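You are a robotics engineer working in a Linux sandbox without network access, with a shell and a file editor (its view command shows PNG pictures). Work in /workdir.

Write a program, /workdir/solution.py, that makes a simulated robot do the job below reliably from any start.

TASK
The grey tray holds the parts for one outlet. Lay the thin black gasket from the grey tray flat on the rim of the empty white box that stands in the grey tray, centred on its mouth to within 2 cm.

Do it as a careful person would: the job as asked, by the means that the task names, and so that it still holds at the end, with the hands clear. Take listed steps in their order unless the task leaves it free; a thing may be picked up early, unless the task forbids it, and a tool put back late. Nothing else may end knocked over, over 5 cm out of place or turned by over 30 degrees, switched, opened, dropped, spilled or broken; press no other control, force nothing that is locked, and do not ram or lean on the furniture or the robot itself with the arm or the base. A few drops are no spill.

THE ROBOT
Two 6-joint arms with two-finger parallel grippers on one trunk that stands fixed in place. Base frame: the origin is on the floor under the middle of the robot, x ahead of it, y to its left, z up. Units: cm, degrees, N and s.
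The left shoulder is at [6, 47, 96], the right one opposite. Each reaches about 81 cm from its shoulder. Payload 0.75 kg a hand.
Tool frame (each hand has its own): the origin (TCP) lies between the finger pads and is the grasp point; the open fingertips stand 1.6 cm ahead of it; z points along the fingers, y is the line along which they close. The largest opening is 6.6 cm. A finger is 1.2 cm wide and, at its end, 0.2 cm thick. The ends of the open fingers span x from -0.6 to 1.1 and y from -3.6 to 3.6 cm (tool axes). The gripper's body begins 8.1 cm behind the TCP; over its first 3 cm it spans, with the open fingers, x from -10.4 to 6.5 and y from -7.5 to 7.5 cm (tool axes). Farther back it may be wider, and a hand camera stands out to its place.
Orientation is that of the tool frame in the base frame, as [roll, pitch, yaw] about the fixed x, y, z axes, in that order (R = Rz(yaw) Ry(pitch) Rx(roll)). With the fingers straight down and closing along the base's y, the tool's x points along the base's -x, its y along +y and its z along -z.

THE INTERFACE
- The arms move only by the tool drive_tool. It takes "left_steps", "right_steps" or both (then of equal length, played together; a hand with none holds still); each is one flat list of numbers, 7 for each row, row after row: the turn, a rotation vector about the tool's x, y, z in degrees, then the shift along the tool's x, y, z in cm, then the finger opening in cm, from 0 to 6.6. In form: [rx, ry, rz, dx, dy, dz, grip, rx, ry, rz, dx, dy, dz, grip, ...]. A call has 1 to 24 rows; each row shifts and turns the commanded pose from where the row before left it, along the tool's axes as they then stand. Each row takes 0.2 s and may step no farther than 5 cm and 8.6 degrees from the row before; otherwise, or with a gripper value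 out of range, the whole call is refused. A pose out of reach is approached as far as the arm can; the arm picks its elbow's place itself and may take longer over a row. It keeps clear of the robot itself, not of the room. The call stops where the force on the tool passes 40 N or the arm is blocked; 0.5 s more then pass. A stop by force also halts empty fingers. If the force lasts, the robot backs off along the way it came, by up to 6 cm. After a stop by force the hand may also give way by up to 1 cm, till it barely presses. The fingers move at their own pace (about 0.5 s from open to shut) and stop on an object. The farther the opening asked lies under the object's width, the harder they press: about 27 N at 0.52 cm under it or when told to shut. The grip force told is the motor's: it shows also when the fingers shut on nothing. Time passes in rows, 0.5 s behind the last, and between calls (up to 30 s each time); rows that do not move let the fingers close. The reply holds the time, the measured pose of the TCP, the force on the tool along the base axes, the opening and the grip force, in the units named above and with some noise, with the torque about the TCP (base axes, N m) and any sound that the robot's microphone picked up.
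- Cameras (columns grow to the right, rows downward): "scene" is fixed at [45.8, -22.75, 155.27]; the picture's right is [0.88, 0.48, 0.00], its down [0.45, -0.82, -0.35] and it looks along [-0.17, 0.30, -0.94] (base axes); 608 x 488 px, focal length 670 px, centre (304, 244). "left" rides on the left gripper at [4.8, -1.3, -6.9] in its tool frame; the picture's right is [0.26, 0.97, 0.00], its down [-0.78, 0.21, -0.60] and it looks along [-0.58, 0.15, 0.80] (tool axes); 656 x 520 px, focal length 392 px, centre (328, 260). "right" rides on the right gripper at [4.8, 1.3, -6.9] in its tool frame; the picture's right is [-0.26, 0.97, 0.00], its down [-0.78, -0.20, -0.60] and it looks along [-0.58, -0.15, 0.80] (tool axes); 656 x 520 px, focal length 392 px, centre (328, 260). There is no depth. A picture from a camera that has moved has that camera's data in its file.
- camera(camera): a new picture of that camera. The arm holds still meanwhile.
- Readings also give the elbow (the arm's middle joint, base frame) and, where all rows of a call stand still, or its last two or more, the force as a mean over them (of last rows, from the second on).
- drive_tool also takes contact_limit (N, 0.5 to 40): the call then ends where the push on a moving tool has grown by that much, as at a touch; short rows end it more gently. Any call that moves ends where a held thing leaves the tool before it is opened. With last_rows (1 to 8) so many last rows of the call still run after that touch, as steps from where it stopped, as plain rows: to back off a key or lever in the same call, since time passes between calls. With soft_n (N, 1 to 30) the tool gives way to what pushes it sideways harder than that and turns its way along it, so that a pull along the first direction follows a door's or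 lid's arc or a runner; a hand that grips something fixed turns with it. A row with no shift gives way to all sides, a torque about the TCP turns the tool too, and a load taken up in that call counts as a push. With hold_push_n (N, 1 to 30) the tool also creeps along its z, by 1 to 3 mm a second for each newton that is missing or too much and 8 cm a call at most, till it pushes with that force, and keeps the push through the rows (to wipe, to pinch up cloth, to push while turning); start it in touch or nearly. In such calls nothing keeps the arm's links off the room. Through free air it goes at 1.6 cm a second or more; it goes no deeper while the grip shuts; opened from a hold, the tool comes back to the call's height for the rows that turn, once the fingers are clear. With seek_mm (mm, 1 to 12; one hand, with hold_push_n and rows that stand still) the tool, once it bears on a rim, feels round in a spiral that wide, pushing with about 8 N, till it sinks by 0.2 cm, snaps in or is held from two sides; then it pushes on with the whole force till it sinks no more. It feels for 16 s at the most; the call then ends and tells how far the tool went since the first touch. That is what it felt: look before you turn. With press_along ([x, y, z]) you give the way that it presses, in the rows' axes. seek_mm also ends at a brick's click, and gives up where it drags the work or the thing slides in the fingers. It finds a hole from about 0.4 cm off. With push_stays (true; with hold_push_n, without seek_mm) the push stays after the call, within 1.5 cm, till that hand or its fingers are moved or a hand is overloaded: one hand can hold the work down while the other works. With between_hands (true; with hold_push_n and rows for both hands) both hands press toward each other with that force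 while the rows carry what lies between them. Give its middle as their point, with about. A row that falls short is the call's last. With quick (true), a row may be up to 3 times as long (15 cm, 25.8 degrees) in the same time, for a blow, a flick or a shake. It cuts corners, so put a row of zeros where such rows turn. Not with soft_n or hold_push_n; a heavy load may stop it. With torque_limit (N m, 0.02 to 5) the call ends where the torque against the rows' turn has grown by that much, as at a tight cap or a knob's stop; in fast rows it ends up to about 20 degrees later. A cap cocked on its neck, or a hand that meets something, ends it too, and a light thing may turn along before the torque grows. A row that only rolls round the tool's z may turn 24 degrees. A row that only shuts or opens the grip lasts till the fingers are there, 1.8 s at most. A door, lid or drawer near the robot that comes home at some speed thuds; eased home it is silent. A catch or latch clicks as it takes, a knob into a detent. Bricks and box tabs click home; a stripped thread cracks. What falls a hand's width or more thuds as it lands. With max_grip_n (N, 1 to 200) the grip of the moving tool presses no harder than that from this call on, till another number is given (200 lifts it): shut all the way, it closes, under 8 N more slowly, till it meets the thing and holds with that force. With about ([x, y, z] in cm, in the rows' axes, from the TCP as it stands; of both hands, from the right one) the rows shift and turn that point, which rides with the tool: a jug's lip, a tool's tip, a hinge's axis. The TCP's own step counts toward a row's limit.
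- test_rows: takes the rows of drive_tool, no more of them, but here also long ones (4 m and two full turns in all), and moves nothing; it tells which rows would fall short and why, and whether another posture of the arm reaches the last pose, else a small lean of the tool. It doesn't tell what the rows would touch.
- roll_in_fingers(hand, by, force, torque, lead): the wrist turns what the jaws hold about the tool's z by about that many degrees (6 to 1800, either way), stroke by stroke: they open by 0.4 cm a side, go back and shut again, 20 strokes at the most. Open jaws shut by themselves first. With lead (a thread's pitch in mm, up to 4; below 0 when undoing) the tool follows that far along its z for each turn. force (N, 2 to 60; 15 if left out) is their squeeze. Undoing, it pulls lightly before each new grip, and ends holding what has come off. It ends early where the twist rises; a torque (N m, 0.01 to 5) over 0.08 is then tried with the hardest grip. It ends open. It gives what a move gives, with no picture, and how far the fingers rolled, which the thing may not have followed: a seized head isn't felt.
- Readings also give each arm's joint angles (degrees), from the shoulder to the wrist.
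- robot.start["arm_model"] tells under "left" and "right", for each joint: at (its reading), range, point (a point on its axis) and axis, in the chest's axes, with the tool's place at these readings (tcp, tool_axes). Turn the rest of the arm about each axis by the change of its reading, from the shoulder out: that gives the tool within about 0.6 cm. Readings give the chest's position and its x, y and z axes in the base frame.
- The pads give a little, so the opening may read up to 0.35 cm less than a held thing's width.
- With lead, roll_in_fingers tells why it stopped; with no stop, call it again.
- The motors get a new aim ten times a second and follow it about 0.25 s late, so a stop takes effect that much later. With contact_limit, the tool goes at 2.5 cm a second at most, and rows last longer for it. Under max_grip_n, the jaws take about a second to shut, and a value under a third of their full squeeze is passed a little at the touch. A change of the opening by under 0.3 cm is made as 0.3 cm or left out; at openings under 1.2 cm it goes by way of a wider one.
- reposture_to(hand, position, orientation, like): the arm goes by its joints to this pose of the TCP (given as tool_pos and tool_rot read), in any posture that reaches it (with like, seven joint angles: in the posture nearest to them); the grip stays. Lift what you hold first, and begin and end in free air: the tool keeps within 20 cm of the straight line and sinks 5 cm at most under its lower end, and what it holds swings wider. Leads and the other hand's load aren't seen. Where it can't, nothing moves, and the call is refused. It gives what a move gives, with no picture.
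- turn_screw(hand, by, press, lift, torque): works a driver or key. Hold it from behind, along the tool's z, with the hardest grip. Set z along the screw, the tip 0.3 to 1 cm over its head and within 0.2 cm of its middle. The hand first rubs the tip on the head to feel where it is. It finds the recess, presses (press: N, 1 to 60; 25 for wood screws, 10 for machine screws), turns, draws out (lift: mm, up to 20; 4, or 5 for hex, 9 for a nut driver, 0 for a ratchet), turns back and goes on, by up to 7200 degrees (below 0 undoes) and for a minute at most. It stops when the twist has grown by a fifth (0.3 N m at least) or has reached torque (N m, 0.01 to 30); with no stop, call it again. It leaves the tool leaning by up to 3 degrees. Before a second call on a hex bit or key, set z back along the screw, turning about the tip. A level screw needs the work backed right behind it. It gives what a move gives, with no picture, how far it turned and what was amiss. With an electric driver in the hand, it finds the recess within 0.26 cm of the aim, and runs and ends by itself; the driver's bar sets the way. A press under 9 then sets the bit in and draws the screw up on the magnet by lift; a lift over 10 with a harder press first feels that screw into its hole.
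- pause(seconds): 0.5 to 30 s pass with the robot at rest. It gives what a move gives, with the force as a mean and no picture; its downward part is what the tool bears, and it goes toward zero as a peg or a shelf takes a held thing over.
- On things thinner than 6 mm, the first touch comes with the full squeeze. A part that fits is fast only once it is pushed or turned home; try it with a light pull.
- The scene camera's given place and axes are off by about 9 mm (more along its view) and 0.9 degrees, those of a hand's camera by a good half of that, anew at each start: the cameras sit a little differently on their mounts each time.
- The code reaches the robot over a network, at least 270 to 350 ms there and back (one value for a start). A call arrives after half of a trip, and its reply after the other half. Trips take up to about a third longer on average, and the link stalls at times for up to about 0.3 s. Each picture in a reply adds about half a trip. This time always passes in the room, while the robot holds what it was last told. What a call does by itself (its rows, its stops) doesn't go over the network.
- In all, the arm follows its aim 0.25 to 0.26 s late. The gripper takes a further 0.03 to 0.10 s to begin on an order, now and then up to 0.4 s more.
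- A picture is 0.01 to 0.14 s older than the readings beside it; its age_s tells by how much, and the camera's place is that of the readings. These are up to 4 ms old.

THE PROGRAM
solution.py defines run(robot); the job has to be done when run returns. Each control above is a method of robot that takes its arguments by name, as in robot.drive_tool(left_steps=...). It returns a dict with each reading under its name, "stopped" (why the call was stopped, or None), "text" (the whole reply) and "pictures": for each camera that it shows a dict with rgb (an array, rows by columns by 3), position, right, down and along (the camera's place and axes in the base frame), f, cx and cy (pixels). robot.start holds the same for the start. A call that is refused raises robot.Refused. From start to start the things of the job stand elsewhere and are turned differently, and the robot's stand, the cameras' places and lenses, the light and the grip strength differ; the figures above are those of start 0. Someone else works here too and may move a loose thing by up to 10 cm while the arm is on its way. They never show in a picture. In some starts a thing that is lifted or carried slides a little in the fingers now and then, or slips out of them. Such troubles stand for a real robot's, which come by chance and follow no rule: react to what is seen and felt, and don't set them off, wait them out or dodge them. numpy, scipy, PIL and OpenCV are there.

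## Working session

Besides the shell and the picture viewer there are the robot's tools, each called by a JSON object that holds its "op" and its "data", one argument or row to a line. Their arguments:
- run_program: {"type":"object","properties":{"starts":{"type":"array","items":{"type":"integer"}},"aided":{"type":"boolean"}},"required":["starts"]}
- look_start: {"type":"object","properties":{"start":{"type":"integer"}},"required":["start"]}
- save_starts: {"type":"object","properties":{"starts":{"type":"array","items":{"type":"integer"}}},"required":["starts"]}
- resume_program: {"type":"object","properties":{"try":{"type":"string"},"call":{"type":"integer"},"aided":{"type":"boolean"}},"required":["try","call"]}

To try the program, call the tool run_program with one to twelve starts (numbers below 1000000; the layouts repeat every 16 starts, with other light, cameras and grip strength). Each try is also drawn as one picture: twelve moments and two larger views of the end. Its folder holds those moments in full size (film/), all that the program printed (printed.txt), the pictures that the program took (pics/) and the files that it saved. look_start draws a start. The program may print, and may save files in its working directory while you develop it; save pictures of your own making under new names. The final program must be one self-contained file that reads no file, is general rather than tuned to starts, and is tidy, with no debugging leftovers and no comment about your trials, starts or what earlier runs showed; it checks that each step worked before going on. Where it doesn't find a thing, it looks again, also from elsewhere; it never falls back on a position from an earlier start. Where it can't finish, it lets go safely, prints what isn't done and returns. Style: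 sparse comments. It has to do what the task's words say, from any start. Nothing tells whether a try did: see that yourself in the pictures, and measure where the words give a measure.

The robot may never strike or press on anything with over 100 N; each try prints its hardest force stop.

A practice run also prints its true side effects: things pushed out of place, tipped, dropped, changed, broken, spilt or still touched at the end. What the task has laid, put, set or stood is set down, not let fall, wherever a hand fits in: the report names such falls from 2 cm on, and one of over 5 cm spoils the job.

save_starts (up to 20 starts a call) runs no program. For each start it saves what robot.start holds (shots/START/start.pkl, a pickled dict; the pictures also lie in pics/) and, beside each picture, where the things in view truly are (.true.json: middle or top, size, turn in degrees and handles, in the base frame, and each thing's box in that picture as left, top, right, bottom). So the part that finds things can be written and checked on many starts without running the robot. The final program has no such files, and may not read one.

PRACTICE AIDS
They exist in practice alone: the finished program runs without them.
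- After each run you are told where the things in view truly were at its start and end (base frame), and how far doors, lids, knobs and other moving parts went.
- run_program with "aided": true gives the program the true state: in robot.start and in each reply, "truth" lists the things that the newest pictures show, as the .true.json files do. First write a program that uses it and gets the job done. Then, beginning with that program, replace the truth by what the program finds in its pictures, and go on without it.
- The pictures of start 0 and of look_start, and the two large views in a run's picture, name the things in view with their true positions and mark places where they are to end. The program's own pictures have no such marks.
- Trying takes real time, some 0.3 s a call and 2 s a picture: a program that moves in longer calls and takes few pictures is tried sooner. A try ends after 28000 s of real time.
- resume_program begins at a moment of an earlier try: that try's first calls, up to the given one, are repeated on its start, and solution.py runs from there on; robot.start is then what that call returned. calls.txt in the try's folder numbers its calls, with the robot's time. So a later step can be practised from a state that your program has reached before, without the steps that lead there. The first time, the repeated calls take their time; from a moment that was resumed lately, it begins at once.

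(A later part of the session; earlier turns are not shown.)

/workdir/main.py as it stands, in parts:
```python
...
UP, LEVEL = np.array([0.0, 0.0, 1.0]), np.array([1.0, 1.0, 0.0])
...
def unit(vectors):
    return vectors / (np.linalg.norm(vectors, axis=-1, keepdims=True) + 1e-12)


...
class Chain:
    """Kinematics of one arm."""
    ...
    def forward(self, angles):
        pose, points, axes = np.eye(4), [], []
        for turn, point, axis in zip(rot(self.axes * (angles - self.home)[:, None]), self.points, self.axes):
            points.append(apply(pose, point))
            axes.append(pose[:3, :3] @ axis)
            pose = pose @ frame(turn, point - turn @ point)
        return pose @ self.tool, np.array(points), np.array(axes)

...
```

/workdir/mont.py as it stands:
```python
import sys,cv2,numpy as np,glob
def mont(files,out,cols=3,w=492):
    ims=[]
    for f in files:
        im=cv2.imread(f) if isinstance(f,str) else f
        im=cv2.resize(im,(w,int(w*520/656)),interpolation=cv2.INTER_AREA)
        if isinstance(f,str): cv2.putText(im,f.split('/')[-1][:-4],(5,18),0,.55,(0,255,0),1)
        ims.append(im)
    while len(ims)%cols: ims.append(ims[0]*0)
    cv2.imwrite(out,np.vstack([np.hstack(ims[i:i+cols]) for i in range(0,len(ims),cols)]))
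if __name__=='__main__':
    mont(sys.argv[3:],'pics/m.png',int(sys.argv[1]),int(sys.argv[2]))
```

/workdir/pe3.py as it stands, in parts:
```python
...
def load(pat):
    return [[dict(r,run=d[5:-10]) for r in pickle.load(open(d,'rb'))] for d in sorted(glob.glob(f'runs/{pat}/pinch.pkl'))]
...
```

```bash
cd /workdir && cat devtail.py && cat ev.py && cat tr.py && cat sm.py && cat ed.py && ls runs | tail -8 && python ev.py '020_*'
```

```text
# ======== dev only
import pickle as _pk, time as _tm, functools as _ft
np.set_printoptions(precision=2, suppress=True, linewidth=200)
_EXTRA={}; _LOG=[]; _OUT=[]; _N=[0]
def _p(*a): _OUT.append(' '.join(str(x) for x in a))
def _s(p):
    if p is None: return 'None'
    e=Rotation.from_matrix(p[:3,:3]).as_euler('zyx',degrees=True)
    return f'{np.round(p[:3,3],2)}y{e[0]:.1f}t{tilt(p):.1f}'
class _Proxy:
    def __init__(s,r): s._r=r; s.start=r.start; s.Refused=r.Refused; _LOG.append(('start',{},r.start))
    def __getattr__(s,n):
        def f(**k):
            if n=='drive_tool': k.update(_EXTRA)
            try: r=getattr(s._r,n)(**k)
            except s.Refused as e: _p('  REFUSED',e); raise
            _LOG.append((n,k,r)); _N[0]+=1
            if r.get('stopped'): _p('  STOP',r['stopped'])
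            if 'out of reach' in r['text']: _p('  REACH')
            if n=='camera' and 'truth' in r: _p('  truth',[(x['name'],x.get('centre',x.get('top')),x['yaw'],x.get('tilt')) for x in r['truth'] if x['name'] in('gasket','socket box rim') and x.get('centre',x.get('top'))[0]<59])
            return r
        return f
def _wrap(c,n,fmt):
    o=getattr(c,n)
    def f(s,*a,**k):
        t=_tm.process_time(); r=o(s,*a,**k); _p(f'#{_N[0]} {n} ({_tm.process_time()-t:.1f}s)',fmt(s,a,k,r)); return r
    setattr(c,n,f)
def _sw(s,a,k,r):
    g=s.chain.forward(a[0])[0]; L=[x[2] for x in _LOG if 'time' in x[2]][-1]
    return f"{s.hand[0]} t{L['time']} q{np.round(s.angles).astype(int)} dq{s.angles-a[0]} dp{s.reading[:3,3]-g[:3,3]} F{np.linalg.norm(L[s.hand+'_force']):.0f} w{s.width}"
_wrap(Arm,'swing',_sw)
_VIEWS={}
def _bf(s,a,k,r):
    im=_VIEWS.get(_N[0])
    if im is None or im[0] is not s:
        b=(255*(s.rgb[:,:,::-1]/255)**.7).astype('u1').copy(); im=_VIEWS[_N[0]]=(s,b)
    e=cv2.morphologyEx(s.free,cv2.MORPH_GRADIENT,np.ones((2,2)))>0; im[1][e]=(255,160,0)
    for f in r[:1]:
        for q in s.edges(a[0],f.pose)[1]: cv2.circle(im[1],tuple(int(round(c*16)) for c in np.clip(q,-999,1999)),10,(0,0,255) if a[0] is RIM else (0,255,0),-1,cv2.LINE_AA,4)
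    return ('RIM' if a[0] is RIM else 'GASKET' if a[0] is GASKET else 'other')+' '+' | '.join(f'{_s(f.pose)} m{f.match:.2f} s{f.seen:.2f}' for f in r[:1])
_wrap(View,'best_fits',_bf)
_wrap(Job,'plan_topple',lambda s,a,k,r: f'{r.arm.hand} cost {r.cost:.1f}')
_wrap(Job,'plan_pick',lambda s,a,k,r: r.hold is not None and f'{r.arm.hand} cost {r.cost:.1f} lean {180-tilt(r.hold):.0f} toolx {(s.gasket@r.hold)[:3,0]} at {(s.gasket@r.hold)[:3,3]-s.gasket[:3,3]}')
for _n in ('overview','measure','approach','pick','place','put_back','topple'):
    _wrap(Job,_n,lambda s,a,k,r: f'-> {r} rim {_s(s.rim)} gasket {_s(s.gasket)}'+(f' corr {rotvec(s.arm.correction)}' if s.arm else ''))
_wrap(Job,'track_held',lambda s,a,k,r: f'{r} held '+('None' if s.held is None else f'{s.held[:3,3]} n {s.held[:3,2]}'))
_MODE=None
_place=Job.place; _ST={}
def _dplace(s):
    if _MODE=='drop' and _ST.get('n',0)<_DROPS:
        _ST['n']=_ST.get('n',0)+1; g=np.random.default_rng(int(abs(s.rim[:3,3].sum())*1000)); a=s.arm
        G=a.pose@s.held; v=(G[:3,3]-s.rim[:3,3])*[1,1,0]; d=rot(g.uniform(-25,25)*UP)@unit(v)*g.uniform(1.9,3.6)
        up=raised(G,s.rim[2,3]+1.3-apply(G,GASKET.points)[:,2].min()); s.carry(up)
        s.carry(frame(rot(g.uniform(-20,20)*UP)@righting(G[:3,2])@G[:3,:3],s.rim[:3,3]+d+1.3*UP)); a.rest(NARROW); _p('  DROPPED at',d); return False
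    return _place(s)
Job.place=_dplace
_run=run
def run(robot):
    del _LOG[:],_OUT[:]; _N[0]=0; _VIEWS.clear(); _ST.clear()
    try: _run(_Proxy(robot))
    finally:
        open('trace.txt','w').write('\n'.join(_OUT)+'\n'); _pk.dump(_LOG,open('log.pkl','wb'))
        for n,(v,im) in _VIEWS.items(): cv2.imwrite(f'ov{n:03d}.jpg',im)
import sys,re,glob
for d in sorted(glob.glob('runs/'+sys.argv[1])):
    print('==',d); last=None; T=''
    for l in open(d+'/trace.txt'):
        l=re.sub(r' +',' ',re.sub(r" \([0-9.]*s\)|socket box |, None|['(),]",'',l.rstrip()))
        if l.startswith(' truth'): T=l.replace('truth ','').replace('gasket ','g').replace('rim ','r').replace('.0 ',' ')
        elif 'DROPPED' in l or 'STOP' in l or 'REACH' in l: print(l[:75])
        elif ' measure ' in l: print(l.split(' rim ')[0],T if T!=last else '', 'est',l.split('gasket ')[1].split(' corr')[0]); last=T
        elif re.search(r' (topple|put_back) |(follow_rim|approach|place|pick|track_held) (-> )?False',l): print(l.split(' rim ')[0][:40])
        elif ' plan' in l and not l.startswith('#0'): print(l.split(' toolx')[0])
import sys,re
d,a,b=sys.argv[1],int(sys.argv[2]),int(sys.argv[3]); n=0
print('==',d)
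for l in open(f'runs/{d}/trace.txt'):
    m=re.match(r'#(\d+)',l)
    if m: n=int(m.group(1))
    if a<=n<=b and ' seated ' not in l:
        l=re.sub(r' \([0-9.]*s\)| corr .*|dq\[[^\]]*\]|best_fits | t\d+\.\d q\[ *-?\d+|socket box |, None|[\'(),]','',l.rstrip())
        print(re.sub(r' +',' ',l)[:140])
import sys,re,glob
pat=sys.argv[1]; rx=sys.argv[2] if len(sys.argv)>2 else r'STOP|REACH| plan |-> False|held\) False|held False'
for d in sorted(glob.glob('runs/'+pat)):
    L=[re.sub(r' +',' ',re.sub(r' \([0-9.]*s\)','',l.rstrip())) for l in open(d+'/trace.txt')]
    F=[int(m.group(1)) for l in L for m in [re.search(r' F(\d+) ',l)] if m]
    print('==',d,'Fmax',max(F,default=0))
    for l in L:
        if re.search(rx,l) and not(len(sys.argv)==2 and (l.startswith('#0 plan') or ' seated ' in l)): print(re.sub(r' corr .*','',l)[:170])
s=open('main.py').read()
def rep(a,b):
    global s
    assert s.count(a)==1,(s.count(a),a)
    s=s.replace(a,b)
def span(a,b,t):
    global s
    i=s.index(a); j=s.index(b,i); s=s[:i]+t+s[j:]
def save(): open('main.py','w').write(s)
019_start15
019_start26
019_start9
020_start11
020_start15
020_start16
020_start23
020_start26
== runs/020_start11
#3 measure -> True  [g[47.7 -0.6 78.4] -96 0 r[48.4 5.5 82.5] -107.0] est [48.1 -1.05 79.09]y83.7t0.5
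#3 plan_pick right cost 32.0 lean 27
 DROPPED at [-0.14 -3.34 0. ]
#18 put_back -> None
#21 measure -> False  [g[49.5 2.6 80.8] -80 80 r[48.5 5.6 82.5] -107.0] est [48.89 1.67 84.46]y97.1t0.8
#24 measure -> True  est [50.17 2.37 81.84]y1.9t79.7
#24 plan_pick False
#24 plan_topple right cost 6.6
#28 topple -> None
#34 measure -> False  est [49.96 2.17 81.26]y1.8t79.7
#38 measure -> True  est [49.67 2.01 80.61]y1.4t79.5
#38 plan_pick False
#38 plan_topple right cost 6.5
#45 topple -> None
#48 measure -> True  [g[50 -0.4 78.9] 105 169 r[48.9 5.5 82.5] -107.0] est [50.11 -1.16 78.67]y13.7t5.6
#48 plan_pick left cost 30.5 lean 24
#54 measure -> True  est [50.05 -0.08 78.38]y-78.2t12.3
#54 plan_pick left cost 15.8 lean 18
 DROPPED at [-0.45 -3.4 0. ]
#70 put_back -> None
#75 measure -> True  [g[50 -0.7 78.4] -77 0 r[49.2 5.3 82.5] -107.0] est [49.64 -0.58 77.81]y10.2t0.2
#75 plan_pick left cost 34.6 lean 24
#95 pick -> False
#98 measure -> True  [g[50 -0.7 78.4] -77 0 r[49.2 6.2 82.5] -107.0] est [49.62 -0.65 77.83]y10.0t0.2
#98 plan_pick left cost 26.9 lean 21
 DROPPED at [ 1.24 -2.81 0. ]
#114 put_back -> None
#118 measure -> False  [g[50.5 3.1 81.2] -51 68 r[49.4 6.1 82.5] -107.0] est [50.63 3.47 83.28]y14.8t0.2
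#120 measure -> False  est [50.42 2.93 83.35]y14.5t0.2
#123 measure -> False  est [49.8 3.44 83.27]y14.1t0.2
#126 measure -> False  est [50.73 3.49 83.45]y14.5t0.2
#131 measure -> True  est [51.11 2.02 81.05]y16.5t68.3
#131 plan_pick right cost 58.3 lean 33
#131 plan_topple left cost 7.2
#137 measure -> False  est [50.47 3.09 80.57]y15.7t68.3
#137 plan_topple left cost 2.6
#144 topple -> None
#150 measure -> False  est [50.37 2.98 80.6 ]y15.7t68.3
#152 measure -> False  est [50.18 2.54 80.65]y15.6t68.3
#155 measure -> False  est [49.53 3.03 80.57]y15.5t68.3
#158 measure -> False  est [50.37 3.15 80.7 ]y15.7t68.3
#163 measure -> True  est [50.95 1.92 81.02]y15.6t68.2
#163 plan_pick right cost 50.9 lean 33
#163 plan_topple left cost 7.1
#169 measure -> False  est [50.43 3.07 80.6 ]y14.9t68.2
#169 plan_topple left cost 2.6
#181 topple -> None
#187 measure -> True  [g[51.1 -1 79.0] 99 167 r[49.4 6.1 82.5] -107.0] est [50.69 -1.08 78.41]y-84.2t13.1
#187 plan_pick left cost 13.5 lean 18
#212 put_back -> None
#218 pick -> False
#221 measure -> True  [g[52.8 -2.3 79.0] 99 167 r[50.9 4.7 82.5] -107.0] est [52.45 -2.21 78.37]y5.8t12.6
#221 plan_pick left cost 26.9 lean 21
#235 put_back -> None
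#241 pick -> False
 STOP stopped in row 4 left hand: the force on the tool passed its limit at
#246 measure -> True  [g[53.9 -3.2 79.0] 99 167 r[51.9 3.8 82.5] -107.0] est [53.67 -3.09 78.39]y5.8t13.8
#246 plan_pick right cost 47.9 lean 33
#252 measure -> True  est [54.21 -4.07 78.84]y7.6t9.8
#252 plan_pick right cost 39.9 lean 33
#277 put_back -> None
#288 put_back -> None
#288 pick -> False
#293 measure -> True  [g[54.9 -2.5 79.0] 96 167 r[53 4.6 82.5] -107.0] est [55.03 -3.33 78.5 ]y5.2t13.2
#293 plan_pick right cost 63.9 lean 30
#297 approach -> False
#297 pick -> False
#300 measure -> True  est [55.58 -3.07 79.8 ]y5.8t12.0
== runs/020_start15
#4 measure -> True  [g[47.7 -5.6 78.4] -96 0 r[46.9 2.8 82.5] 159.0] est [47.46 -5.53 77.21]y-6.1t0.1
#4 plan_pick right cost 9.6 lean 24
 DROPPED at [-0.09 -3.14 0. ]
#19 put_back -> None
#22 measure -> False  [g[48 -0.6 80.7] -108 73 r[47.5 2.9 82.5] 159.0] est [46.81 0.24 82.75]y11.9t0.2
#25 measure -> True  est [47.44 -0.39 79.15]y-5.1t72.5
#25 plan_pick right cost 35.2 lean 33
#25 plan_topple left cost 4.8
#29 measure -> False  est [48.12 -0.26 80.83]y-4.3t72.5
#29 plan_topple left cost 1.8
#41 topple -> None
#47 measure -> True  [g[47 -3.9 78.4] 72 180 r[47.5 2.7 82.5] 160.0] est [47.37 -3.69 78.44]y75.4t0.1
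#47 plan_pick right cost 10.5 lean 27
#52 measure -> True  est [46.77 -3.71 76.93]y75.4t0.2
#52 plan_pick right cost 7.2 lean 27
 DROPPED at [-0.24 -2.73 0. ]
#67 put_back -> None
#70 measure -> True  [g[46 -2.6 78.4] -107 0 r[47.9 2.8 82.5] 159.0] est [45.72 -2.19 77.34]y76.4t0.3
#70 plan_pick right cost 7.6 lean 27
 DROPPED at [-1.18 -2.07 0. ]
#85 put_back -> None
#88 measure -> True  [g[46.2 1.2 81.4] -85 59 r[48.4 2.8 82.5] 159.0] est [45.76 1.71 80.28]y8.3t59.7
#88 plan_pick left cost 41.4 lean 33
#88 plan_topple left cost 6.0
#93 measure -> True  est [46.61 1.31 81.44]y8.7t59.7
#93 plan_topple left cost 4.3
#103 topple -> None
#106 measure -> True  [g[42.8 0 81.2] -82 54 r[45.5 1.8 82.5] 166.0] est [42.84 0.16 81.28]y11.8t54.0
#106 plan_pick right cost 16.6 lean 30
#106 plan_pick right cost 16.6 lean 30
#111 measure -> True  est [42.78 0.11 80.22]y11.9t54.5
#111 plan_pick right cost 18.2 lean 33
#142 measure -> True  [g[45.3 2.2 82.6] 165 0 r[45.6 2 82.5] 165.0] est [44.78 2.83 81.58]y78.5t0.7
== runs/020_start16
#4 measure -> True  [g[47.7 -5.6 78.4] -96 0 r[46.4 1.4 82.5] -49.0] est [47.72 -5.93 78.38]y84.1t0.1
#4 plan_pick right cost 11.8 lean 21
 DROPPED at [ 0.62 -1.99 0. ]
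#21 put_back -> None
#25 measure -> False  [g[46 -1.6 80.8] -105 78 r[46.5 1.5 82.5] -49.0] est [47.33 -0.81 84.09]y63.8t0.2
#27 measure -> False  est [47.19 -0.68 84.14]y63.7t0.2
#30 measure -> True  est [46.37 -1.76 80.77]y-3.5t77.7
#30 plan_pick False
#30 plan_topple left cost 4.8
#34 measure -> False  est [46.08 -1.86 79.91]y-3.0t77.7
#34 plan_topple left cost 1.9
#46 topple -> None
#52 measure -> True  [g[45.1 -4.8 78.4] 75 180 r[46.5 1.5 82.5] -49.0] est [45.18 -5.26 77.59]y75.4t0.3
#52 plan_pick right cost 13.2 lean 21
#57 measure -> True  est [45.17 -5.13 78.37]y75.4t0.3
#57 plan_pick right cost 11.2 lean 21
 DROPPED at [-1.07 -3.1 0. ]
#73 put_back -> None
#77 measure -> False  [g[45.9 -1.3 80.8] 59 99 r[46.7 1.6 82.5] -49.0] est [45.86 -1.72 84.25]y60.8t0.3
#80 measure -> True  est [46.15 -1.37 80.81]y-5.6t80.8
#80 plan_pick False
#80 plan_topple left cost 4.8
#84 measure -> False  est [45.87 -1.55 80.01]y-5.5t80.8
#84 plan_topple left cost 1.8
#96 topple -> None
#102 measure -> True  [g[43.1 -5.4 78.6] -137 4 r[45.7 -0.7 82.5] -49.0] est [43.77 -5.75 77.67]y43.7t1.7
#102 plan_pick right cost 12.9 lean 18
#107 measure -> True  est [43.08 -5.48 78.52]y43.9t5.1
#107 plan_pick right cost 13.4 lean 18
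 DROPPED at [-1.91 -2.25 0. ]
#123 put_back -> None
#127 measure -> True  [g[43.9 -2.6 80.5] -145 58 r[47 -0.2 82.5] -51.0] est [43.96 -2.72 80.35]y54.5t58.7
#127 plan_pick right cost 15.5 lean 33
#154 measure -> True  [g[47.8 0.6 82.6] 33 0 r[47.8 0.6 82.5] -57.0] est [47.88 0.49 82.44]y33.5t1.1
== runs/020_start23
#3 measure -> True  [g[42.7 -0.6 78.4] -96 0 r[43.1 6.9 82.5] -151.0] est [42.72 -0.72 78.23]y84.8t0.1
#3 plan_pick left cost 8.1 lean 15
 DROPPED at [ 0.4 -2.27 0. ]
#18 put_back -> None
#21 measure -> True  [g[43.5 0.4 78.4] 96 180 r[43.5 6.7 82.5] -151.0] est [43.6 0.49 78.17]y7.2t0.3
#21 plan_pick left cost 13.4 lean 18
 STOP stopped in row 10 left hand: the held thing left the tool; the comman
 DROPPED at [ 0.25 -2.3 0. ]
#37 put_back -> None
#41 measure -> True  [g[43.8 0.1 78.4] 97 180 r[43.7 6.6 82.5] -151.0] est [43.68 0.28 78.2 ]y7.5t0.6
#41 plan_pick left cost 15.0 lean 18
 DROPPED at [-0.73 -1.88 0. ]
#57 put_back -> None
#62 measure -> False  [g[43 3.5 80.7] 77 103 r[43.8 6.5 82.5] -151.0] est [42.96 4.65 84.05]y-5.4t0.2
#64 measure -> True  est [42.97 3.5 80.74]y-2.8t77.0
#64 plan_pick False
#64 plan_topple left cost 0.0
#74 topple -> None
#80 measure -> True  [g[42.3 0.2 78.4] -103 0 r[43.8 6.5 82.5] -151.0] est [42.15 0.23 78.24]y77.5t0.3
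#80 plan_pick left cost 7.0 lean 24
#107 measure -> True  [g[43.9 6.4 82.6] -61 0 r[44 6.3 82.5] -151.0] est [43.66 6.46 82.4 ]y29.1t0.8
== runs/020_start26
#4 measure -> True  [g[47.7 -0.6 78.4] -96 0 r[48.5 5.4 82.5] 168.0] est [48.04 -1.02 78.25]y84.7t0.2
#4 plan_pick right cost 32.2 lean 27
 DROPPED at [-1.05 -1.97 0. ]
#19 put_back -> None
#22 measure -> False  [g[46.7 3.1 80.8] -115 87 r[48.7 5.5 82.5] 168.0] est [47.98 3.24 84.15]y66.3t0.3
#26 measure -> True  est [46.75 2.77 80.47]y88.6t86.7
#26 plan_pick False
#26 plan_topple left cost 3.5
#31 measure -> False  est [46.36 3.19 80.39]y88.6t86.7
#31 plan_topple left cost 0.4
#41 topple -> None
#47 measure -> True  [g[45.4 0.5 78.4] 65 180 r[48.7 5.5 82.5] 168.0] est [44.95 0.24 77.97]y63.5t0.2
#47 plan_pick left cost 5.4 lean 21
 DROPPED at [-0.42 -2.4 0. ]
#76 put_back -> None
#82 measure -> True  [g[46.5 -1.8 78.4] 66 180 r[50.1 4.2 82.5] 169.0] est [46.17 -2.13 77.7 ]y63.9t0.2
#82 plan_pick left cost 8.8 lean 30
 DROPPED at [-1.95 -2.13 0. ]
#113 put_back -> None
#119 measure -> True  [g[46.9 -1.7 78.4] -129 0 r[51.2 3.1 82.5] 169.0] est [46.3 -2.22 78.03]y49.3t0.0
#119 plan_pick left cost 17.7 lean 30
#156 pick -> False
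#162 measure -> True  [g[48.4 -3.4 78.4] -128 0 r[52.5 1.4 82.5] 170.0] est [47.68 -3.88 77.72]y49.0t0.4
#162 plan_pick left cost 25.5 lean 33
#196 measure -> True  [g[53.2 0.7 82.6] 169 0 r[53 0.6 82.5] 169.0] est [52.88 -0.05 82.28]y75.9t0.8
```

```bash
cd /workdir && python tr.py 020_start26 47 76 | grep -v "RIM\|GASKET" | cut -c1-120; python tr.py 020_start26 119 156 | grep -v "RIM\|GASKET"| cut -c1-120
```

```text
== 020_start26
#47 measure -> True rim [48.36 5.16 82.25]y77.2t0.2 gasket [44.95 0.24 77.97]y63.5t0.2
#47 plan_pick left cost 5.4 lean 21 toolx [ 0.83 -0.42 0.36] at [-1.33 -1.89 1.56]
#51 swing l 48 58 -17 57 -142] dp[ 0.1 -0.01 0. ] F8 w1.52
 truth [gasket [45.4 0.5 78.4] 65.0 180 rim [48.7 5.5 82.5] 168.0]
#52 approach -> True rim [48.38 4.29 82.81]y77.2t0.2 gasket [44.96 -0.63 78.53]y61.9t0.2
#53 swing l 52 58 -18 53 -141] dp[-0.01 0.04 -0.09] F10 w1.52
 truth [gasket [45.4 0.5 78.4] 65.0 180 rim [48.7 5.5 82.5] 168.0]
#54 approach -> True rim [48.41 4.33 82.77]y77.2t0.2 gasket [45. -0.59 78.49]y61.8t0.9
#55 swing l 53 59 -19 49 -140] dp[ 0.22 -0.32 0.68] F10 w1.48
 truth [gasket [45.6 0.3 78.4] 65.0 180 rim [48.9 5.3 82.5] 169.0]
#57 swing l 54 57 -19 50 -140] dp[ 0.26 -0.32 0.97] F13 w1.48
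 truth [gasket [45.9 0.0 78.4] 65.0 180 rim [49.1 5.0 82.5] 169.0]
#59 swing l 55 55 -19 51 -141] dp[ 0.31 -0.37 1.24] F5 w1.48
 truth [gasket [46.2 -0.4 78.4] 65.0 180 rim [49.4 4.6 82.5] 169.0]
#61 swing l 55 53 -18 54 -142] dp[-0.07 -0.07 -0.29] F15 w1.52
 truth [gasket [46.2 -0.4 78.4] 65.0 180 rim [49.4 4.6 82.5] 169.0]
#62 approach -> True rim [49.06 3.45 82.75]y77.2t0.2 gasket [45.65 -1.47 78.47]y62.3t0.9
#63 swing l 55 54 -19 52 -140] dp[ 0.13 -0.24 0.73] F22 w1.52
 truth [gasket [46.2 -0.5 78.4] 65.0 180 rim [49.5 4.6 82.5] 169.0]
#65 swing l 56 52 -19 53 -141] dp[ 0.28 -0.34 0.98] F5 w1.48
 truth [gasket [46.5 -0.8 78.4] 65.0 180 rim [49.7 4.2 82.5] 169.0]
#67 swing l 58 50 -19 53 -141] dp[ 0.28 -0.38 1.25] F23 w1.48
 truth [gasket [46.8 -1.1 78.4] 65.0 180 rim [50.0 3.9 82.5] 169.0]
#70 swing l 57 48 -18 55 -141] dp[-0.03 -0.09 -0.21] F11 w0.37
 truth [gasket [46.6 -1.7 79.5] 66.0 179 rim [50.1 4.2 82.5] 169.0]
#72 track_held True held [-0.31 -2.27 1.59] n [ 0.4 0.03 -0.92]
#72 pick -> True rim [49.69 2.69 82.77]y77.2t0.2 gasket [46.28 -2.23 78.5 ]y62.6t1.0
#73 swing l 54 45 -17 61 -143] dp[-0.02 0.02 -0.11] F23 w0.37
 DROPPED at [-0.42 -2.4 0. ]
#76 swing l 53 45 -18 62 -143] dp[-0.04 0.05 -0.11] F16 w1.44
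#76 put_back -> None rim [49.69 2.69 82.77]y77.2t0.2 gasket [46.15 -2.72 84.12]y63.7t2.2
== 020_start26
#119 measure -> True rim [50.68 2.46 82.29]y77.4t0.0 gasket [46.3 -2.22 78.03]y49.3t0.0
#119 plan_pick left cost 17.7 lean 30 toolx [ 0.66 -0.56 0.5 ] at [-1.92 -1.36 1.5 ]
#123 swing l 45 64 -17 42 -154] dp[ 0.15 0.02 -0.12] F17 w1.48
 truth [gasket [46.9 -1.7 78.4] -129.0 0 rim [51.2 3.1 82.5] 169.0]
#124 approach -> True rim [50.65 1.7 82.82]y77.4t0.0 gasket [46.27 -2.98 78.56]y47.6t0.5
#125 swing l 50 65 -18 37 -153] dp[ 0.01 0.13 -0.12] F14 w1.48
 truth [gasket [46.9 -1.7 78.4] -129.0 0 rim [51.2 3.1 82.5] 169.0]
#126 approach -> True rim [50.59 1.75 82.74]y77.4t0.0 gasket [46.2 -2.94 78.48]y47.4t0.9
#127 swing l 51 66 -19 34 -152] dp[ 0.13 -0.28 0.67] F5 w1.48
 truth [gasket [47.0 -1.9 78.4] -129.0 0 rim [51.2 2.9 82.5] 169.0]
#129 swing l 52 64 -18 34 -152] dp[ 0.22 -0.3 0.94] F3 w1.48
 truth [gasket [47.3 -2.1 78.4] -129.0 0 rim [51.5 2.7 82.5] 169.0]
#131 swing l 53 62 -18 34 -152] dp[ 0.26 -0.41 1.18] F7 w1.52
 truth [gasket [47.5 -2.5 78.4] -129.0 0 rim [51.7 2.3 82.5] 170.0]
#133 swing l 52 62 -17 38 -154] dp[-0.04 0.1 -0.41] F6 w1.48
#134 swing l 52 62 -17 37 -153] dp[-0.05 -0.03 -0.34] F20 w1.48
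#135 swing l 51 62 -17 38 -154] dp[-0.03 -0.03 -0.03] F4 w1.48
 truth [gasket [47.5 -2.5 78.4] -129.0 0 rim [51.7 2.3 82.5] 170.0]
#136 approach -> True rim [51.15 0.96 82.74]y77.4t0.0 gasket [46.76 -3.73 78.48]y47.8t1.2
#137 swing l 53 62 -18 35 -152] dp[ 0.21 -0.12 0.69] F17 w1.48
 truth [gasket [47.5 -2.5 78.4] -129.0 0 rim [51.7 2.3 82.5] 170.0]
#139 swing l 53 61 -18 35 -153] dp[ 0.19 -0.32 0.9 ] F6 w1.48
 truth [gasket [47.6 -2.6 78.4] -128.0 0 rim [51.8 2.2 82.5] 170.0]
#141 swing l 51 62 -17 38 -154] dp[-0.08 0. -0.01] F9 w1.48
 truth [gasket [47.6 -2.6 78.4] -128.0 0 rim [51.8 2.2 82.5] 170.0]
#142 approach -> True rim [51.27 0.85 82.76]y77.4t0.0 gasket [46.88 -3.84 78.5 ]y47.9t1.3
#143 swing l 53 62 -18 35 -152] dp[ 0.25 -0.24 0.66] F1 w1.48
 truth [gasket [47.6 -2.6 78.4] -128.0 0 rim [51.8 2.2 82.5] 170.0]
#145 swing l 53 61 -18 36 -153] dp[ 0.22 -0.25 0.9 ] F3 w1.48
 truth [gasket [47.8 -2.8 78.4] -128.0 0 rim [51.9 2.1 82.5] 170.0]
#147 swing l 55 59 -18 36 -153] dp[ 0.44 -0.4 1.19] F10 w1.48
 truth [gasket [48.1 -3.1 78.4] -128.0 0 rim [52.2 1.8 82.5] 170.0]
#149 swing l 53 58 -17 39 -154] dp[ 0.02 -0.09 -0.06] F5 w1.48
 truth [gasket [48.1 -3.1 78.4] -128.0 0 rim [52.2 1.8 82.5] 170.0]
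#150 approach -> True rim [51.73 0.4 82.74]y77.4t0.0 gasket [47.34 -4.28 78.49]y48.3t1.2
#151 swing l 54 60 -19 36 -152] dp[ 0.32 -0.38 0.68] F5 w1.48
 truth [gasket [48.1 -3.1 78.4] -128.0 0 rim [52.3 1.7 82.5] 170.0]
#153 swing l 54 59 -18 37 -153] dp[ 0.2 -0.09 0.91] F2 w1.48
 truth [gasket [48.2 -3.2 78.4] -128.0 0 rim [52.3 1.6 82.5] 170.0]
#155 swing l 56 57 -18 37 -153] dp[ 0.39 -0.47 1.18] F4 w1.48
 truth [gasket [48.4 -3.5 78.4] -128.0 0 rim [52.6 1.4 82.5] 170.0]
#156 pick -> False rim [52.06 -0. 82.77]y77.4t0.0 gasket [47.67 -4.68 78.51]y48.4t1.2
```

```bash
cd /workdir && cat > t_give.py <<'EOF'
import re,glob,pickle,numpy as np,sys
from main import *
np.set_printoptions(precision=2,suppress=True,linewidth=200)
R=[]
for d in sorted(sum([glob.glob('runs/'+p) for p in sys.argv[1:]],[])):
    try: st=pickle.load(open(d+'/log.pkl','rb'))[0][2]
    except Exception as e: continue
    ch={h[0]:Chain(st,h) for h in('left','right')}
    for l in open(d+'/trace.txt'):
        m=re.match(r'#\d+ swing \(.*?\) (\w) t\S+ q\[(.*?)\] dq\[(.*?)\] dp\[(.*?)\] F(\d+) w(\S+)',l)
        if not m: continue
        q,dq,dp=(np.array(m.group(k).split(),float) for k in(2,3,4))
        if 0.35<dp[2]<1.6 and 1.3<float(m.group(6))<1.7 and np.hypot(*dp[:2])<1:
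            c=ch[m.group(1)]; P,pts,ax=c.forward(q); out=unit((P[:3,3]-c.shoulder)*LEVEL); tg=np.cross(UP,out)
            v=np.cross(ax[1],P[:3,3]-pts[1]); v2=np.cross(ax[2],P[:3,3]-pts[2])
            R.append([dp[2],dp@out,dp@tg,v@out/v[2],v2@out/v2[2],q[2],P[:3,2]@out,*dq])
R=np.array(R); print(len(R))
for lo,hi in((.35,.6),(.6,.8),(.8,1.05),(1.05,1.6)):
    S=R[(R[:,0]>=lo)&(R[:,0]<hi)]
    if len(S): print(lo,len(S),'mean',S.mean(0),'\n      sd',S.std(0))
EOF
python t_give.py '01[5-9]_*' '020_*'
```

```text
445
0.35 177 mean [ 0.53  0.2  -0.01  0.27  1.01 64.31  0.19 -0.   -0.44 -0.16  0.09  0.04 -0.01] 
      sd [ 0.06  0.11  0.08  0.05  0.18 15.69  0.16  0.08  0.18  0.37  0.2   0.3   0.2 ]
0.6 156 mean [ 0.68  0.25 -0.01  0.28  1.02 63.98  0.19  0.02 -0.58 -0.18  0.1   0.06 -0.01] 
      sd [ 0.07  0.1   0.09  0.03  0.18 13.98  0.21  0.08  0.17  0.27  0.2   0.27  0.21]
0.8 98 mean [ 0.86  0.34  0.    0.29  1.05 65.57  0.18 -0.03 -0.74 -0.23  0.07  0.03 -0.03] 
      sd [ 0.05  0.14  0.1   0.03  0.2  17.33  0.25  0.09  0.18  0.31  0.22  0.34  0.23]
1.05 14 mean [ 1.2   0.46 -0.02  0.25  0.75 53.79  0.44  0.03 -0.77 -0.54 -0.05  0.08  0.03] 
      sd [0.03 0.09 0.07 0.01 0.04 6.34 0.08 0.08 0.18 0.31 0.2  0.21 0.26]
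```

```bash
cd /workdir && python tr.py 020_start15 93 106 | cut -c1-130; python tr.py 020_start16 84 97 | cut -c1-130; ls runs/020_start15/ov09*.jpg runs/020_start15/ov10*.jpg runs/020_start16/ov0[89]*.jpg
```

```text
== 020_start15
#93 0.1s RIM [48.51 3.1 82.74]y72.2t0.9 m0.95 s1.00
#93 0.1s GASKET
#93 0.3s GASKET [46.61 1.31 81.44]y8.7t59.7 m0.94 s1.00
#93 measure -> True rim [48.71 3.02 82.77]y72.2t0.0 gasket [46.61 1.31 81.44]y8.7t59.7
#93 plan_topple left cost 4.3
#94 swing l 41 69 23 47 139] dp[-0.13 -0.08 -0.34] F11 w0.42
 truth [gasket [46.2 1.2 81.4] -85.0 59 rim [48.4 2.8 82.5] 159.0]
#95 0.0s RIM [48.56 3. 82.69]y72.3t0.2 m0.93 s0.55
#96 swing l 43 70 24 44 137] dp[ 0.08 -0.04 -0.11] F6 w0.42
 truth [gasket [46.2 1.2 81.4] -85.0 59 rim [48.4 2.8 82.5] 159.0]
#97 0.0s RIM [48.58 3.01 82.7 ]y72.4t0.5 m0.87 s0.57
#98 swing l 42 72 25 42 136] dp[ 0.02 -0.02 -0.14] F3 w0.41
 truth [gasket [46.2 1.2 81.4] -85.0 59 rim [48.4 2.8 82.5] 159.0]
#99 0.0s RIM [48.58 3.01 82.7 ]y72.5t0.7 m0.93 s0.57
#100 swing l 42 72 25 42 136] dp[-0.02 -0.07 -0.09] F16 w0.42
 truth [gasket [46.2 1.1 81.4] -85.0 60 rim [48.4 2.8 82.5] 159.0]
#101 0.0s RIM [48.57 3.05 82.69]y72.5t0.9 m0.84 s0.57
#103 swing l 41 73 24 41 138] dp[0.23 0.11 0.38] F13 w6.58
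#103 topple -> None rim [48.57 3.05 82.69]y72.5t0.9 gasket [46.48 1.32 81.36]y9.6t59.7
#104 swing l 38 71 22 46 141] dp[-0.15 0.04 -0.3 ] F3 w6.6
#105 swing l 34 60 19 64 126] dp[-0.31 -0.06 -0.09] F11 w6.6
 truth [gasket [42.8 0.0 81.2] -82.0 54 rim [45.5 1.8 82.5] 166.0]
#106 0.1s RIM [45.76 1.91 82.74]y79.1t1.4 m0.93 s1.00
#106 0.1s GASKET
#106 0.3s GASKET [42.84 0.16 81.28]y11.8t54.0 m0.93 s1.00
#106 measure -> True rim [45.44 2.1 82.75]y79.1t0.0 gasket [42.84 0.16 81.28]y11.8t54.0
#106 plan_pick right cost 16.6 lean 30 toolx [-0.97 -0.04 -0.23] at [-0.16 -2.79 -0. ]
#106 plan_pick right cost 16.6 lean 30 toolx [-0.97 -0.04 -0.23] at [-0.16 -2.79 -0. ]
== 020_start16
#84 0.1s RIM [46.61 1.22 81.85]y41.8t0.4 m0.89 s1.00
#84 0.1s GASKET
#84 0.3s GASKET
#84 measure -> False rim [46.58 1.33 81.84]y41.8t0.0 gasket [45.87 -1.55 80.01]y-5.5t80.8
#84 plan_topple left cost 1.8
#88 swing l 43 68 -21 45 -144] dp[-0.02 0.06 -0.16] F10 w0.45
 truth [gasket [45.9 -1.3 80.8] 59.0 99 rim [46.7 1.6 82.5] -49.0]
#89 0.0s RIM [46.19 0.24 82.89]y39.7t0.3 m0.85 s0.44
#90 swing l 44 67 -21 43 -145] dp[-0.17 -0.12 0.06] F10 w0.45
 truth [gasket [45.9 -1.3 80.8] 59.0 99 rim [46.7 1.6 82.5] -49.0]
#91 0.0s RIM [46.23 0.25 82.46]y40.1t0.4 m0.86 s0.48
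#92 swing l 45 67 -22 42 -143] dp[ 0.09 -0.1 0.22] F17 w0.45
#93 swing l 45 67 -22 42 -143] dp[-0.13 0.05 -0.06] F8 w0.45
#94 swing l 45 67 -22 42 -144] dp[ 0.02 0.01 -0.05] F19 w0.45
 truth [gasket [45.9 -1.3 80.8] 59.0 99 rim [46.7 1.6 82.5] -49.0]
#95 0.0s RIM [46.19 0.27 82.47]y39.9t0.6 m0.91 s0.41
#96 topple -> None rim [46.19 0.27 82.47]y39.9t0.6 gasket [45.4 -2.6 80.66]y-5.4t80.7
#97 swing l 42 64 -20 48 -146] dp[ 0. 0.11 -0.48] F13 w6.61
runs/020_start15/ov093.jpg
runs/020_start15/ov095.jpg
runs/020_start15/ov097.jpg
runs/020_start15/ov099.jpg
runs/020_start15/ov101.jpg
runs/020_start15/ov106.jpg
runs/020_start16/ov080.jpg
runs/020_start16/ov084.jpg
runs/020_start16/ov089.jpg
runs/020_start16/ov091.jpg
runs/020_start16/ov095.jpg
```

```bash
cd /workdir && python mont.py 3 520 runs/020_start15/ov093.jpg runs/020_start15/ov101.jpg runs/020_start15/ov106.jpg runs/020_start16/ov080.jpg runs/020_start16/ov095.jpg runs/020_start16/ov102.jpg
```

```text
(no output)
```

View /workdir/pics/m.png

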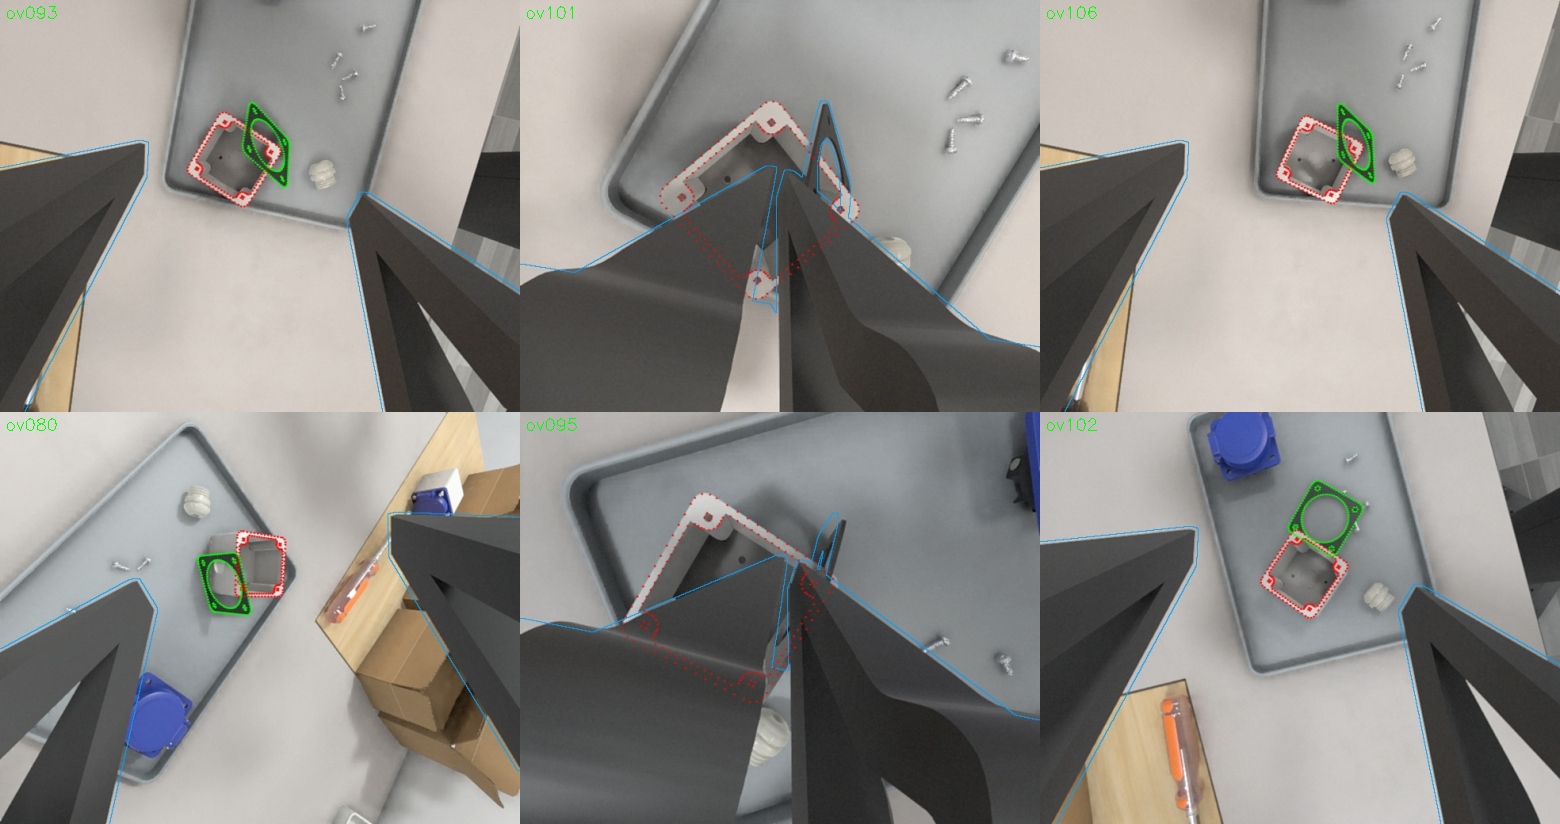

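```bash
cd /workdir && python tr.py 020_start11 187 241 | grep -v "RIM" | cut -c1-125; ls runs/020_start11/ov{19,20,21,22,23}*.jpg | xargs -n1 basename | tr '\n' ' '
```

```text
== 020_start11
#187 0.1s GASKET
#187 0.3s GASKET [50.69 -1.08 78.41]y-84.2t13.1 m0.83 s1.00
#187 measure -> True rim [49.33 6.15 82.1 ]y69.8t0.0 gasket [50.69 -1.08 78.41]y-84.2t13.1
#187 plan_pick left cost 13.5 lean 18 toolx [ 0.03 -0.93 0.36] at [-2.59 0.09 1.02]
#188 swing l 49 54 1 54 142] dp[-0.08 0.18 -0.18] F10 w1.54
 truth [gasket [51.1 -1.0 79.0] 99.0 167 rim [49.4 6.1 82.5] -107.0]
#189 0.0s GASKET [51.3 -0.77 78.62]y-83.9t12.7 m0.89 s0.73
#189 approach -> True rim [49.94 6.46 82.31]y69.8t0.0 gasket [51.3 -0.77 78.62]y-83.9t12.7
#190 swing l 54 55 1 49 142] dp[ 0.01 0.14 -0.28] F7 w1.54
 truth [gasket [51.1 -1.0 79.0] 99.0 167 rim [49.4 6.1 82.5] -107.0]
#191 0.0s GASKET [51.27 -0.76 78.64]y-84.0t12.8 m0.81 s0.73
#191 approach -> True rim [49.9 6.47 82.33]y69.8t0.0 gasket [51.27 -0.76 78.64]y-84.0t12.8
#192 swing l 56 52 1 49 141] dp[ 0.26 -0.12 0.9 ] F12 w1.54
 truth [gasket [51.4 -1.2 79.0] 99.0 167 rim [49.6 5.9 82.5] -107.0]
#193 0.0s GASKET [51.47 -0.9 78.61]y-84.0t12.3 m0.85 s0.73
#194 swing l 58 49 1 51 141] dp[ 0.25 -0.19 0.84] F19 w1.54
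 truth [gasket [51.7 -1.6 79.0] 99.0 167 rim [50.0 5.5 82.5] -107.0]
#195 0.0s GASKET [51.85 -1.26 78.63]y-83.9t12.4 m0.88 s0.74
#196 swing l 57 49 0 53 142] dp[-0. 0.03 -0.4 ] F8 w1.54
#197 swing l 57 49 1 53 142] dp[-0.05 0.04 -0.33] F5 w1.54
#198 swing l 56 49 1 53 142] dp[-0.02 0.08 0.04] F16 w1.54
 truth [gasket [51.6 -1.5 79.0] 99.0 167 rim [49.9 5.6 82.5] -107.0]
#199 0.0s GASKET [51.79 -1.23 78.63]y-83.8t12.6 m0.89 s0.73
#199 approach -> True rim [50.43 6. 82.31]y69.8t0.0 gasket [51.79 -1.23 78.63]y-83.8t12.6
#200 swing l 58 49 0 51 142] dp[ 0.2 -0.26 0.7 ] F5 w1.54
 truth [gasket [51.6 -1.5 79.0] 99.0 167 rim [49.9 5.6 82.5] -107.0]
#201 0.0s GASKET [51.82 -1.24 78.64]y-83.8t12.6 m0.87 s0.71
#202 swing l 56 50 0 53 142] dp[-0.04 0.14 -0.17] F3 w1.54
 truth [gasket [51.6 -1.5 79.0] 99.0 167 rim [49.9 5.6 82.5] -107.0]
#203 0.0s GASKET [51.76 -1.2 78.62]y-83.8t12.7 m0.88 s0.72
#203 approach -> True rim [50.4 6.03 82.3 ]y69.8t0.0 gasket [51.76 -1.2 78.62]y-83.8t12.7
#204 swing l 57 50 0 50 142] dp[ 0.23 -0.21 0.75] F13 w1.52
 truth [gasket [51.7 -1.5 79.0] 99.0 167 rim [50.0 5.5 82.5] -107.0]
#205 0.0s GASKET [51.84 -1.28 78.65]y-83.9t12.7 m0.85 s0.72
#206 swing l 59 47 0 51 142] dp[ 0.21 -0.3 0.9 ] F7 w1.54
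 truth [gasket [52.0 -1.8 79.0] 99.0 167 rim [50.3 5.2 82.5] -107.0]
#207 0.0s GASKET [52.15 -1.56 78.63]y-83.8t12.7 m0.84 s0.72
#208 swing l 61 44 1 53 142] dp[ 0.16 -0.32 1.18] F3 w1.54
 truth [gasket [52.3 -2.2 79.0] 99.0 167 rim [50.6 4.9 82.5] -107.0]
#209 0.0s GASKET [52.44 -1.85 78.64]y-83.8t12.4 m0.85 s0.72
#212 swing l 60 43 1 54 142] dp[ 0.08 -0.06 -0.06] F25 w1.48
#212 put_back -> None rim [51.08 5.38 82.33]y69.8t0.0 gasket [52.72 -2.02 78.74]y-83.5t13.4
#213 swing l 59 45 0 54 142] dp[ 0.16 -0.03 0.09] F18 w1.48
 truth [gasket [52.6 -2.1 79.0] 99.0 167 rim [50.7 4.9 82.5] -107.0]
#214 0.0s GASKET [52.82 -1.84 78.64]y-83.8t12.9 m0.87 s0.72
#214 approach -> True rim [51.17 5.55 82.22]y69.8t0.0 gasket [52.82 -1.84 78.64]y-83.8t12.9
#215 swing l 61 43 0 53 142] dp[ 0.19 -0.34 0.71] F22 w1.47
 truth [gasket [52.7 -2.2 79.0] 99.0 167 rim [50.8 4.8 82.5] -107.0]
#216 0.0s GASKET [52.89 -1.91 78.65]y-83.7t12.6 m0.84 s0.71
#217 swing l 63 39 1 56 142] dp[ 0.07 -0.3 0.89] F21 w1.48
 truth [gasket [52.8 -2.3 79.0] 99.0 167 rim [50.9 4.7 82.5] -107.0]
#218 0.0s GASKET [52.99 -2.04 78.66]y-83.8t12.7 m0.85 s0.70
#218 pick -> False rim [51.35 5.35 82.25]y69.8t0.0 gasket [52.99 -2.04 78.66]y-83.8t12.7
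#219 swing l 40 63 1 53 142] dp[-0.01 -0.13 0.34] F3 w1.48
#220 swing l 34 68 20 48 118] dp[-0.02 -0.01 0.15] F13 w6.6
 truth [gasket [52.8 -2.3 79.0] 99.0 167 rim [50.9 4.7 82.5] -107.0]
#221 0.1s GASKET [52.45 -2.21 78.37]y5.8t12.6 m0.83 s1.00
#221 measure -> True rim [50.94 4.89 82.01]y69.6t0.0 gasket [52.45 -2.21 78.37]y5.8t12.6
#221 plan_pick left cost 26.9 lean 21 toolx [ 0.01 -0.92 0.39] at [-2.59 0.13 1.02]
#222 swing l 54 46 3 56 140] dp[ 0.01 -0.08 -0. ] F5 w1.54
 truth [gasket [52.8 -2.3 79.0] 99.0 167 rim [50.9 4.7 82.5] -107.0]
#223 0.0s GASKET [52.94 -2.08 78.55]y6.2t12.3 m0.92 s0.72
#223 approach -> True rim [51.43 5.03 82.19]y69.6t0.0 gasket [52.94 -2.08 78.55]y6.2t12.3
#224 swing l 58 46 3 52 140] dp[0.2 0.08 0.31] F24 w1.54
#225 swing l 58 46 3 52 140] dp[-0.01 -0.16 0.14] F11 w1.54
 truth [gasket [52.8 -2.3 79.0] 99.0 167 rim [50.9 4.7 82.5] -107.0]
#226 0.0s GASKET [52.9 -2.07 78.61]y6.1t12.3 m0.86 s0.71
#226 approach -> True rim [51.39 5.04 82.25]y69.6t0.0 gasket [52.9 -2.07 78.61]y6.1t12.3
#227 swing l 60 45 3 50 139] dp[ 0.04 -0.29 0.65] F11 w1.54
 truth [gasket [53.0 -2.5 79.0] 99.0 167 rim [51.1 4.5 82.5] -107.0]
#228 0.0s GASKET [53.14 -2.24 78.63]y6.1t12.5 m0.90 s0.72
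#229 swing l 61 43 3 51 139] dp[ 0.1 -0.24 0.87] F3 w1.54
 truth [gasket [53.3 -2.8 79.0] 99.0 167 rim [51.4 4.3 82.5] -107.0]
#230 0.0s GASKET [53.44 -2.54 78.59]y6.0t12.5 m0.88 s0.72
#231 swing l 63 39 3 52 139] dp[ 0.21 -0.34 1.19] F7 w1.55
 truth [gasket [53.8 -3.2 79.0] 99.0 167 rim [51.9 3.9 82.5] -107.0]
#232 0.0s GASKET [53.91 -2.91 78.62]y6.1t12.3 m0.86 s0.72
#235 swing l 63 37 3 54 139] dp[ 0.12 -0.07 0.04] F24 w1.48
#235 put_back -> None rim [52.4 4.2 82.25]y69.6t0.0 gasket [54.02 -3.14 78.78]y6.1t13.7
#236 swing l 62 40 3 52 140] dp[-0.04 -0.06 -0.37] F4 w1.48
#237 swing l 62 40 3 53 139] dp[-0.13 0.02 -0.42] F10 w1.48
#238 swing l 61 41 3 52 140] dp[ 0.02 0.07 -0.11] F4 w1.48
 truth [gasket [53.9 -3.2 79.0] 99.0 167 rim [51.9 3.8 82.5] -107.0]
#239 0.0s GASKET [54. -2.92 78.58]y6.0t12.8 m0.90 s0.72
#239 approach -> True rim [52.38 4.41 82.06]y69.6t0.0 gasket [54. -2.92 78.58]y6.0t12.8
#240 swing l 65 37 4 53 139] dp[ 0.13 -0.17 0.69] F19 w1.48
 truth [gasket [53.9 -3.2 79.0] 99.0 167 rim [51.9 3.8 82.5] -107.0]
#241 0.0s GASKET [54.04 -2.96 78.6 ]y6.0t12.5 m0.87 s0.72
#241 pick -> False rim [52.42 4.37 82.07]y69.6t0.0 gasket [54.04 -2.96 78.6 ]y6.0t12.5
 STOP stopped in row 4 left hand: the force on the tool passed its limit at 40 N the readings are from after the stop; the co
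ov191.jpg ov193.jpg ov195.jpg ov199.jpg ov201.jpg ov203.jpg ov205.jpg ov207.jpg ov209.jpg ov214.jpg ov216.jpg ov218.jpg ov221.jpg ov223.jpg ov226.jpg ov228.jpg ov230.jpg ov232.jpg ov239.jpg 
```

```bash
cd /workdir && python mont.py 3 520 runs/020_start11/ov187.jpg runs/020_start11/ov191.jpg runs/020_start11/ov201.jpg runs/020_start11/ov209.jpg runs/020_start11/ov232.jpg runs/020_start11/ov252.jpg
```

```text
(no output)
```

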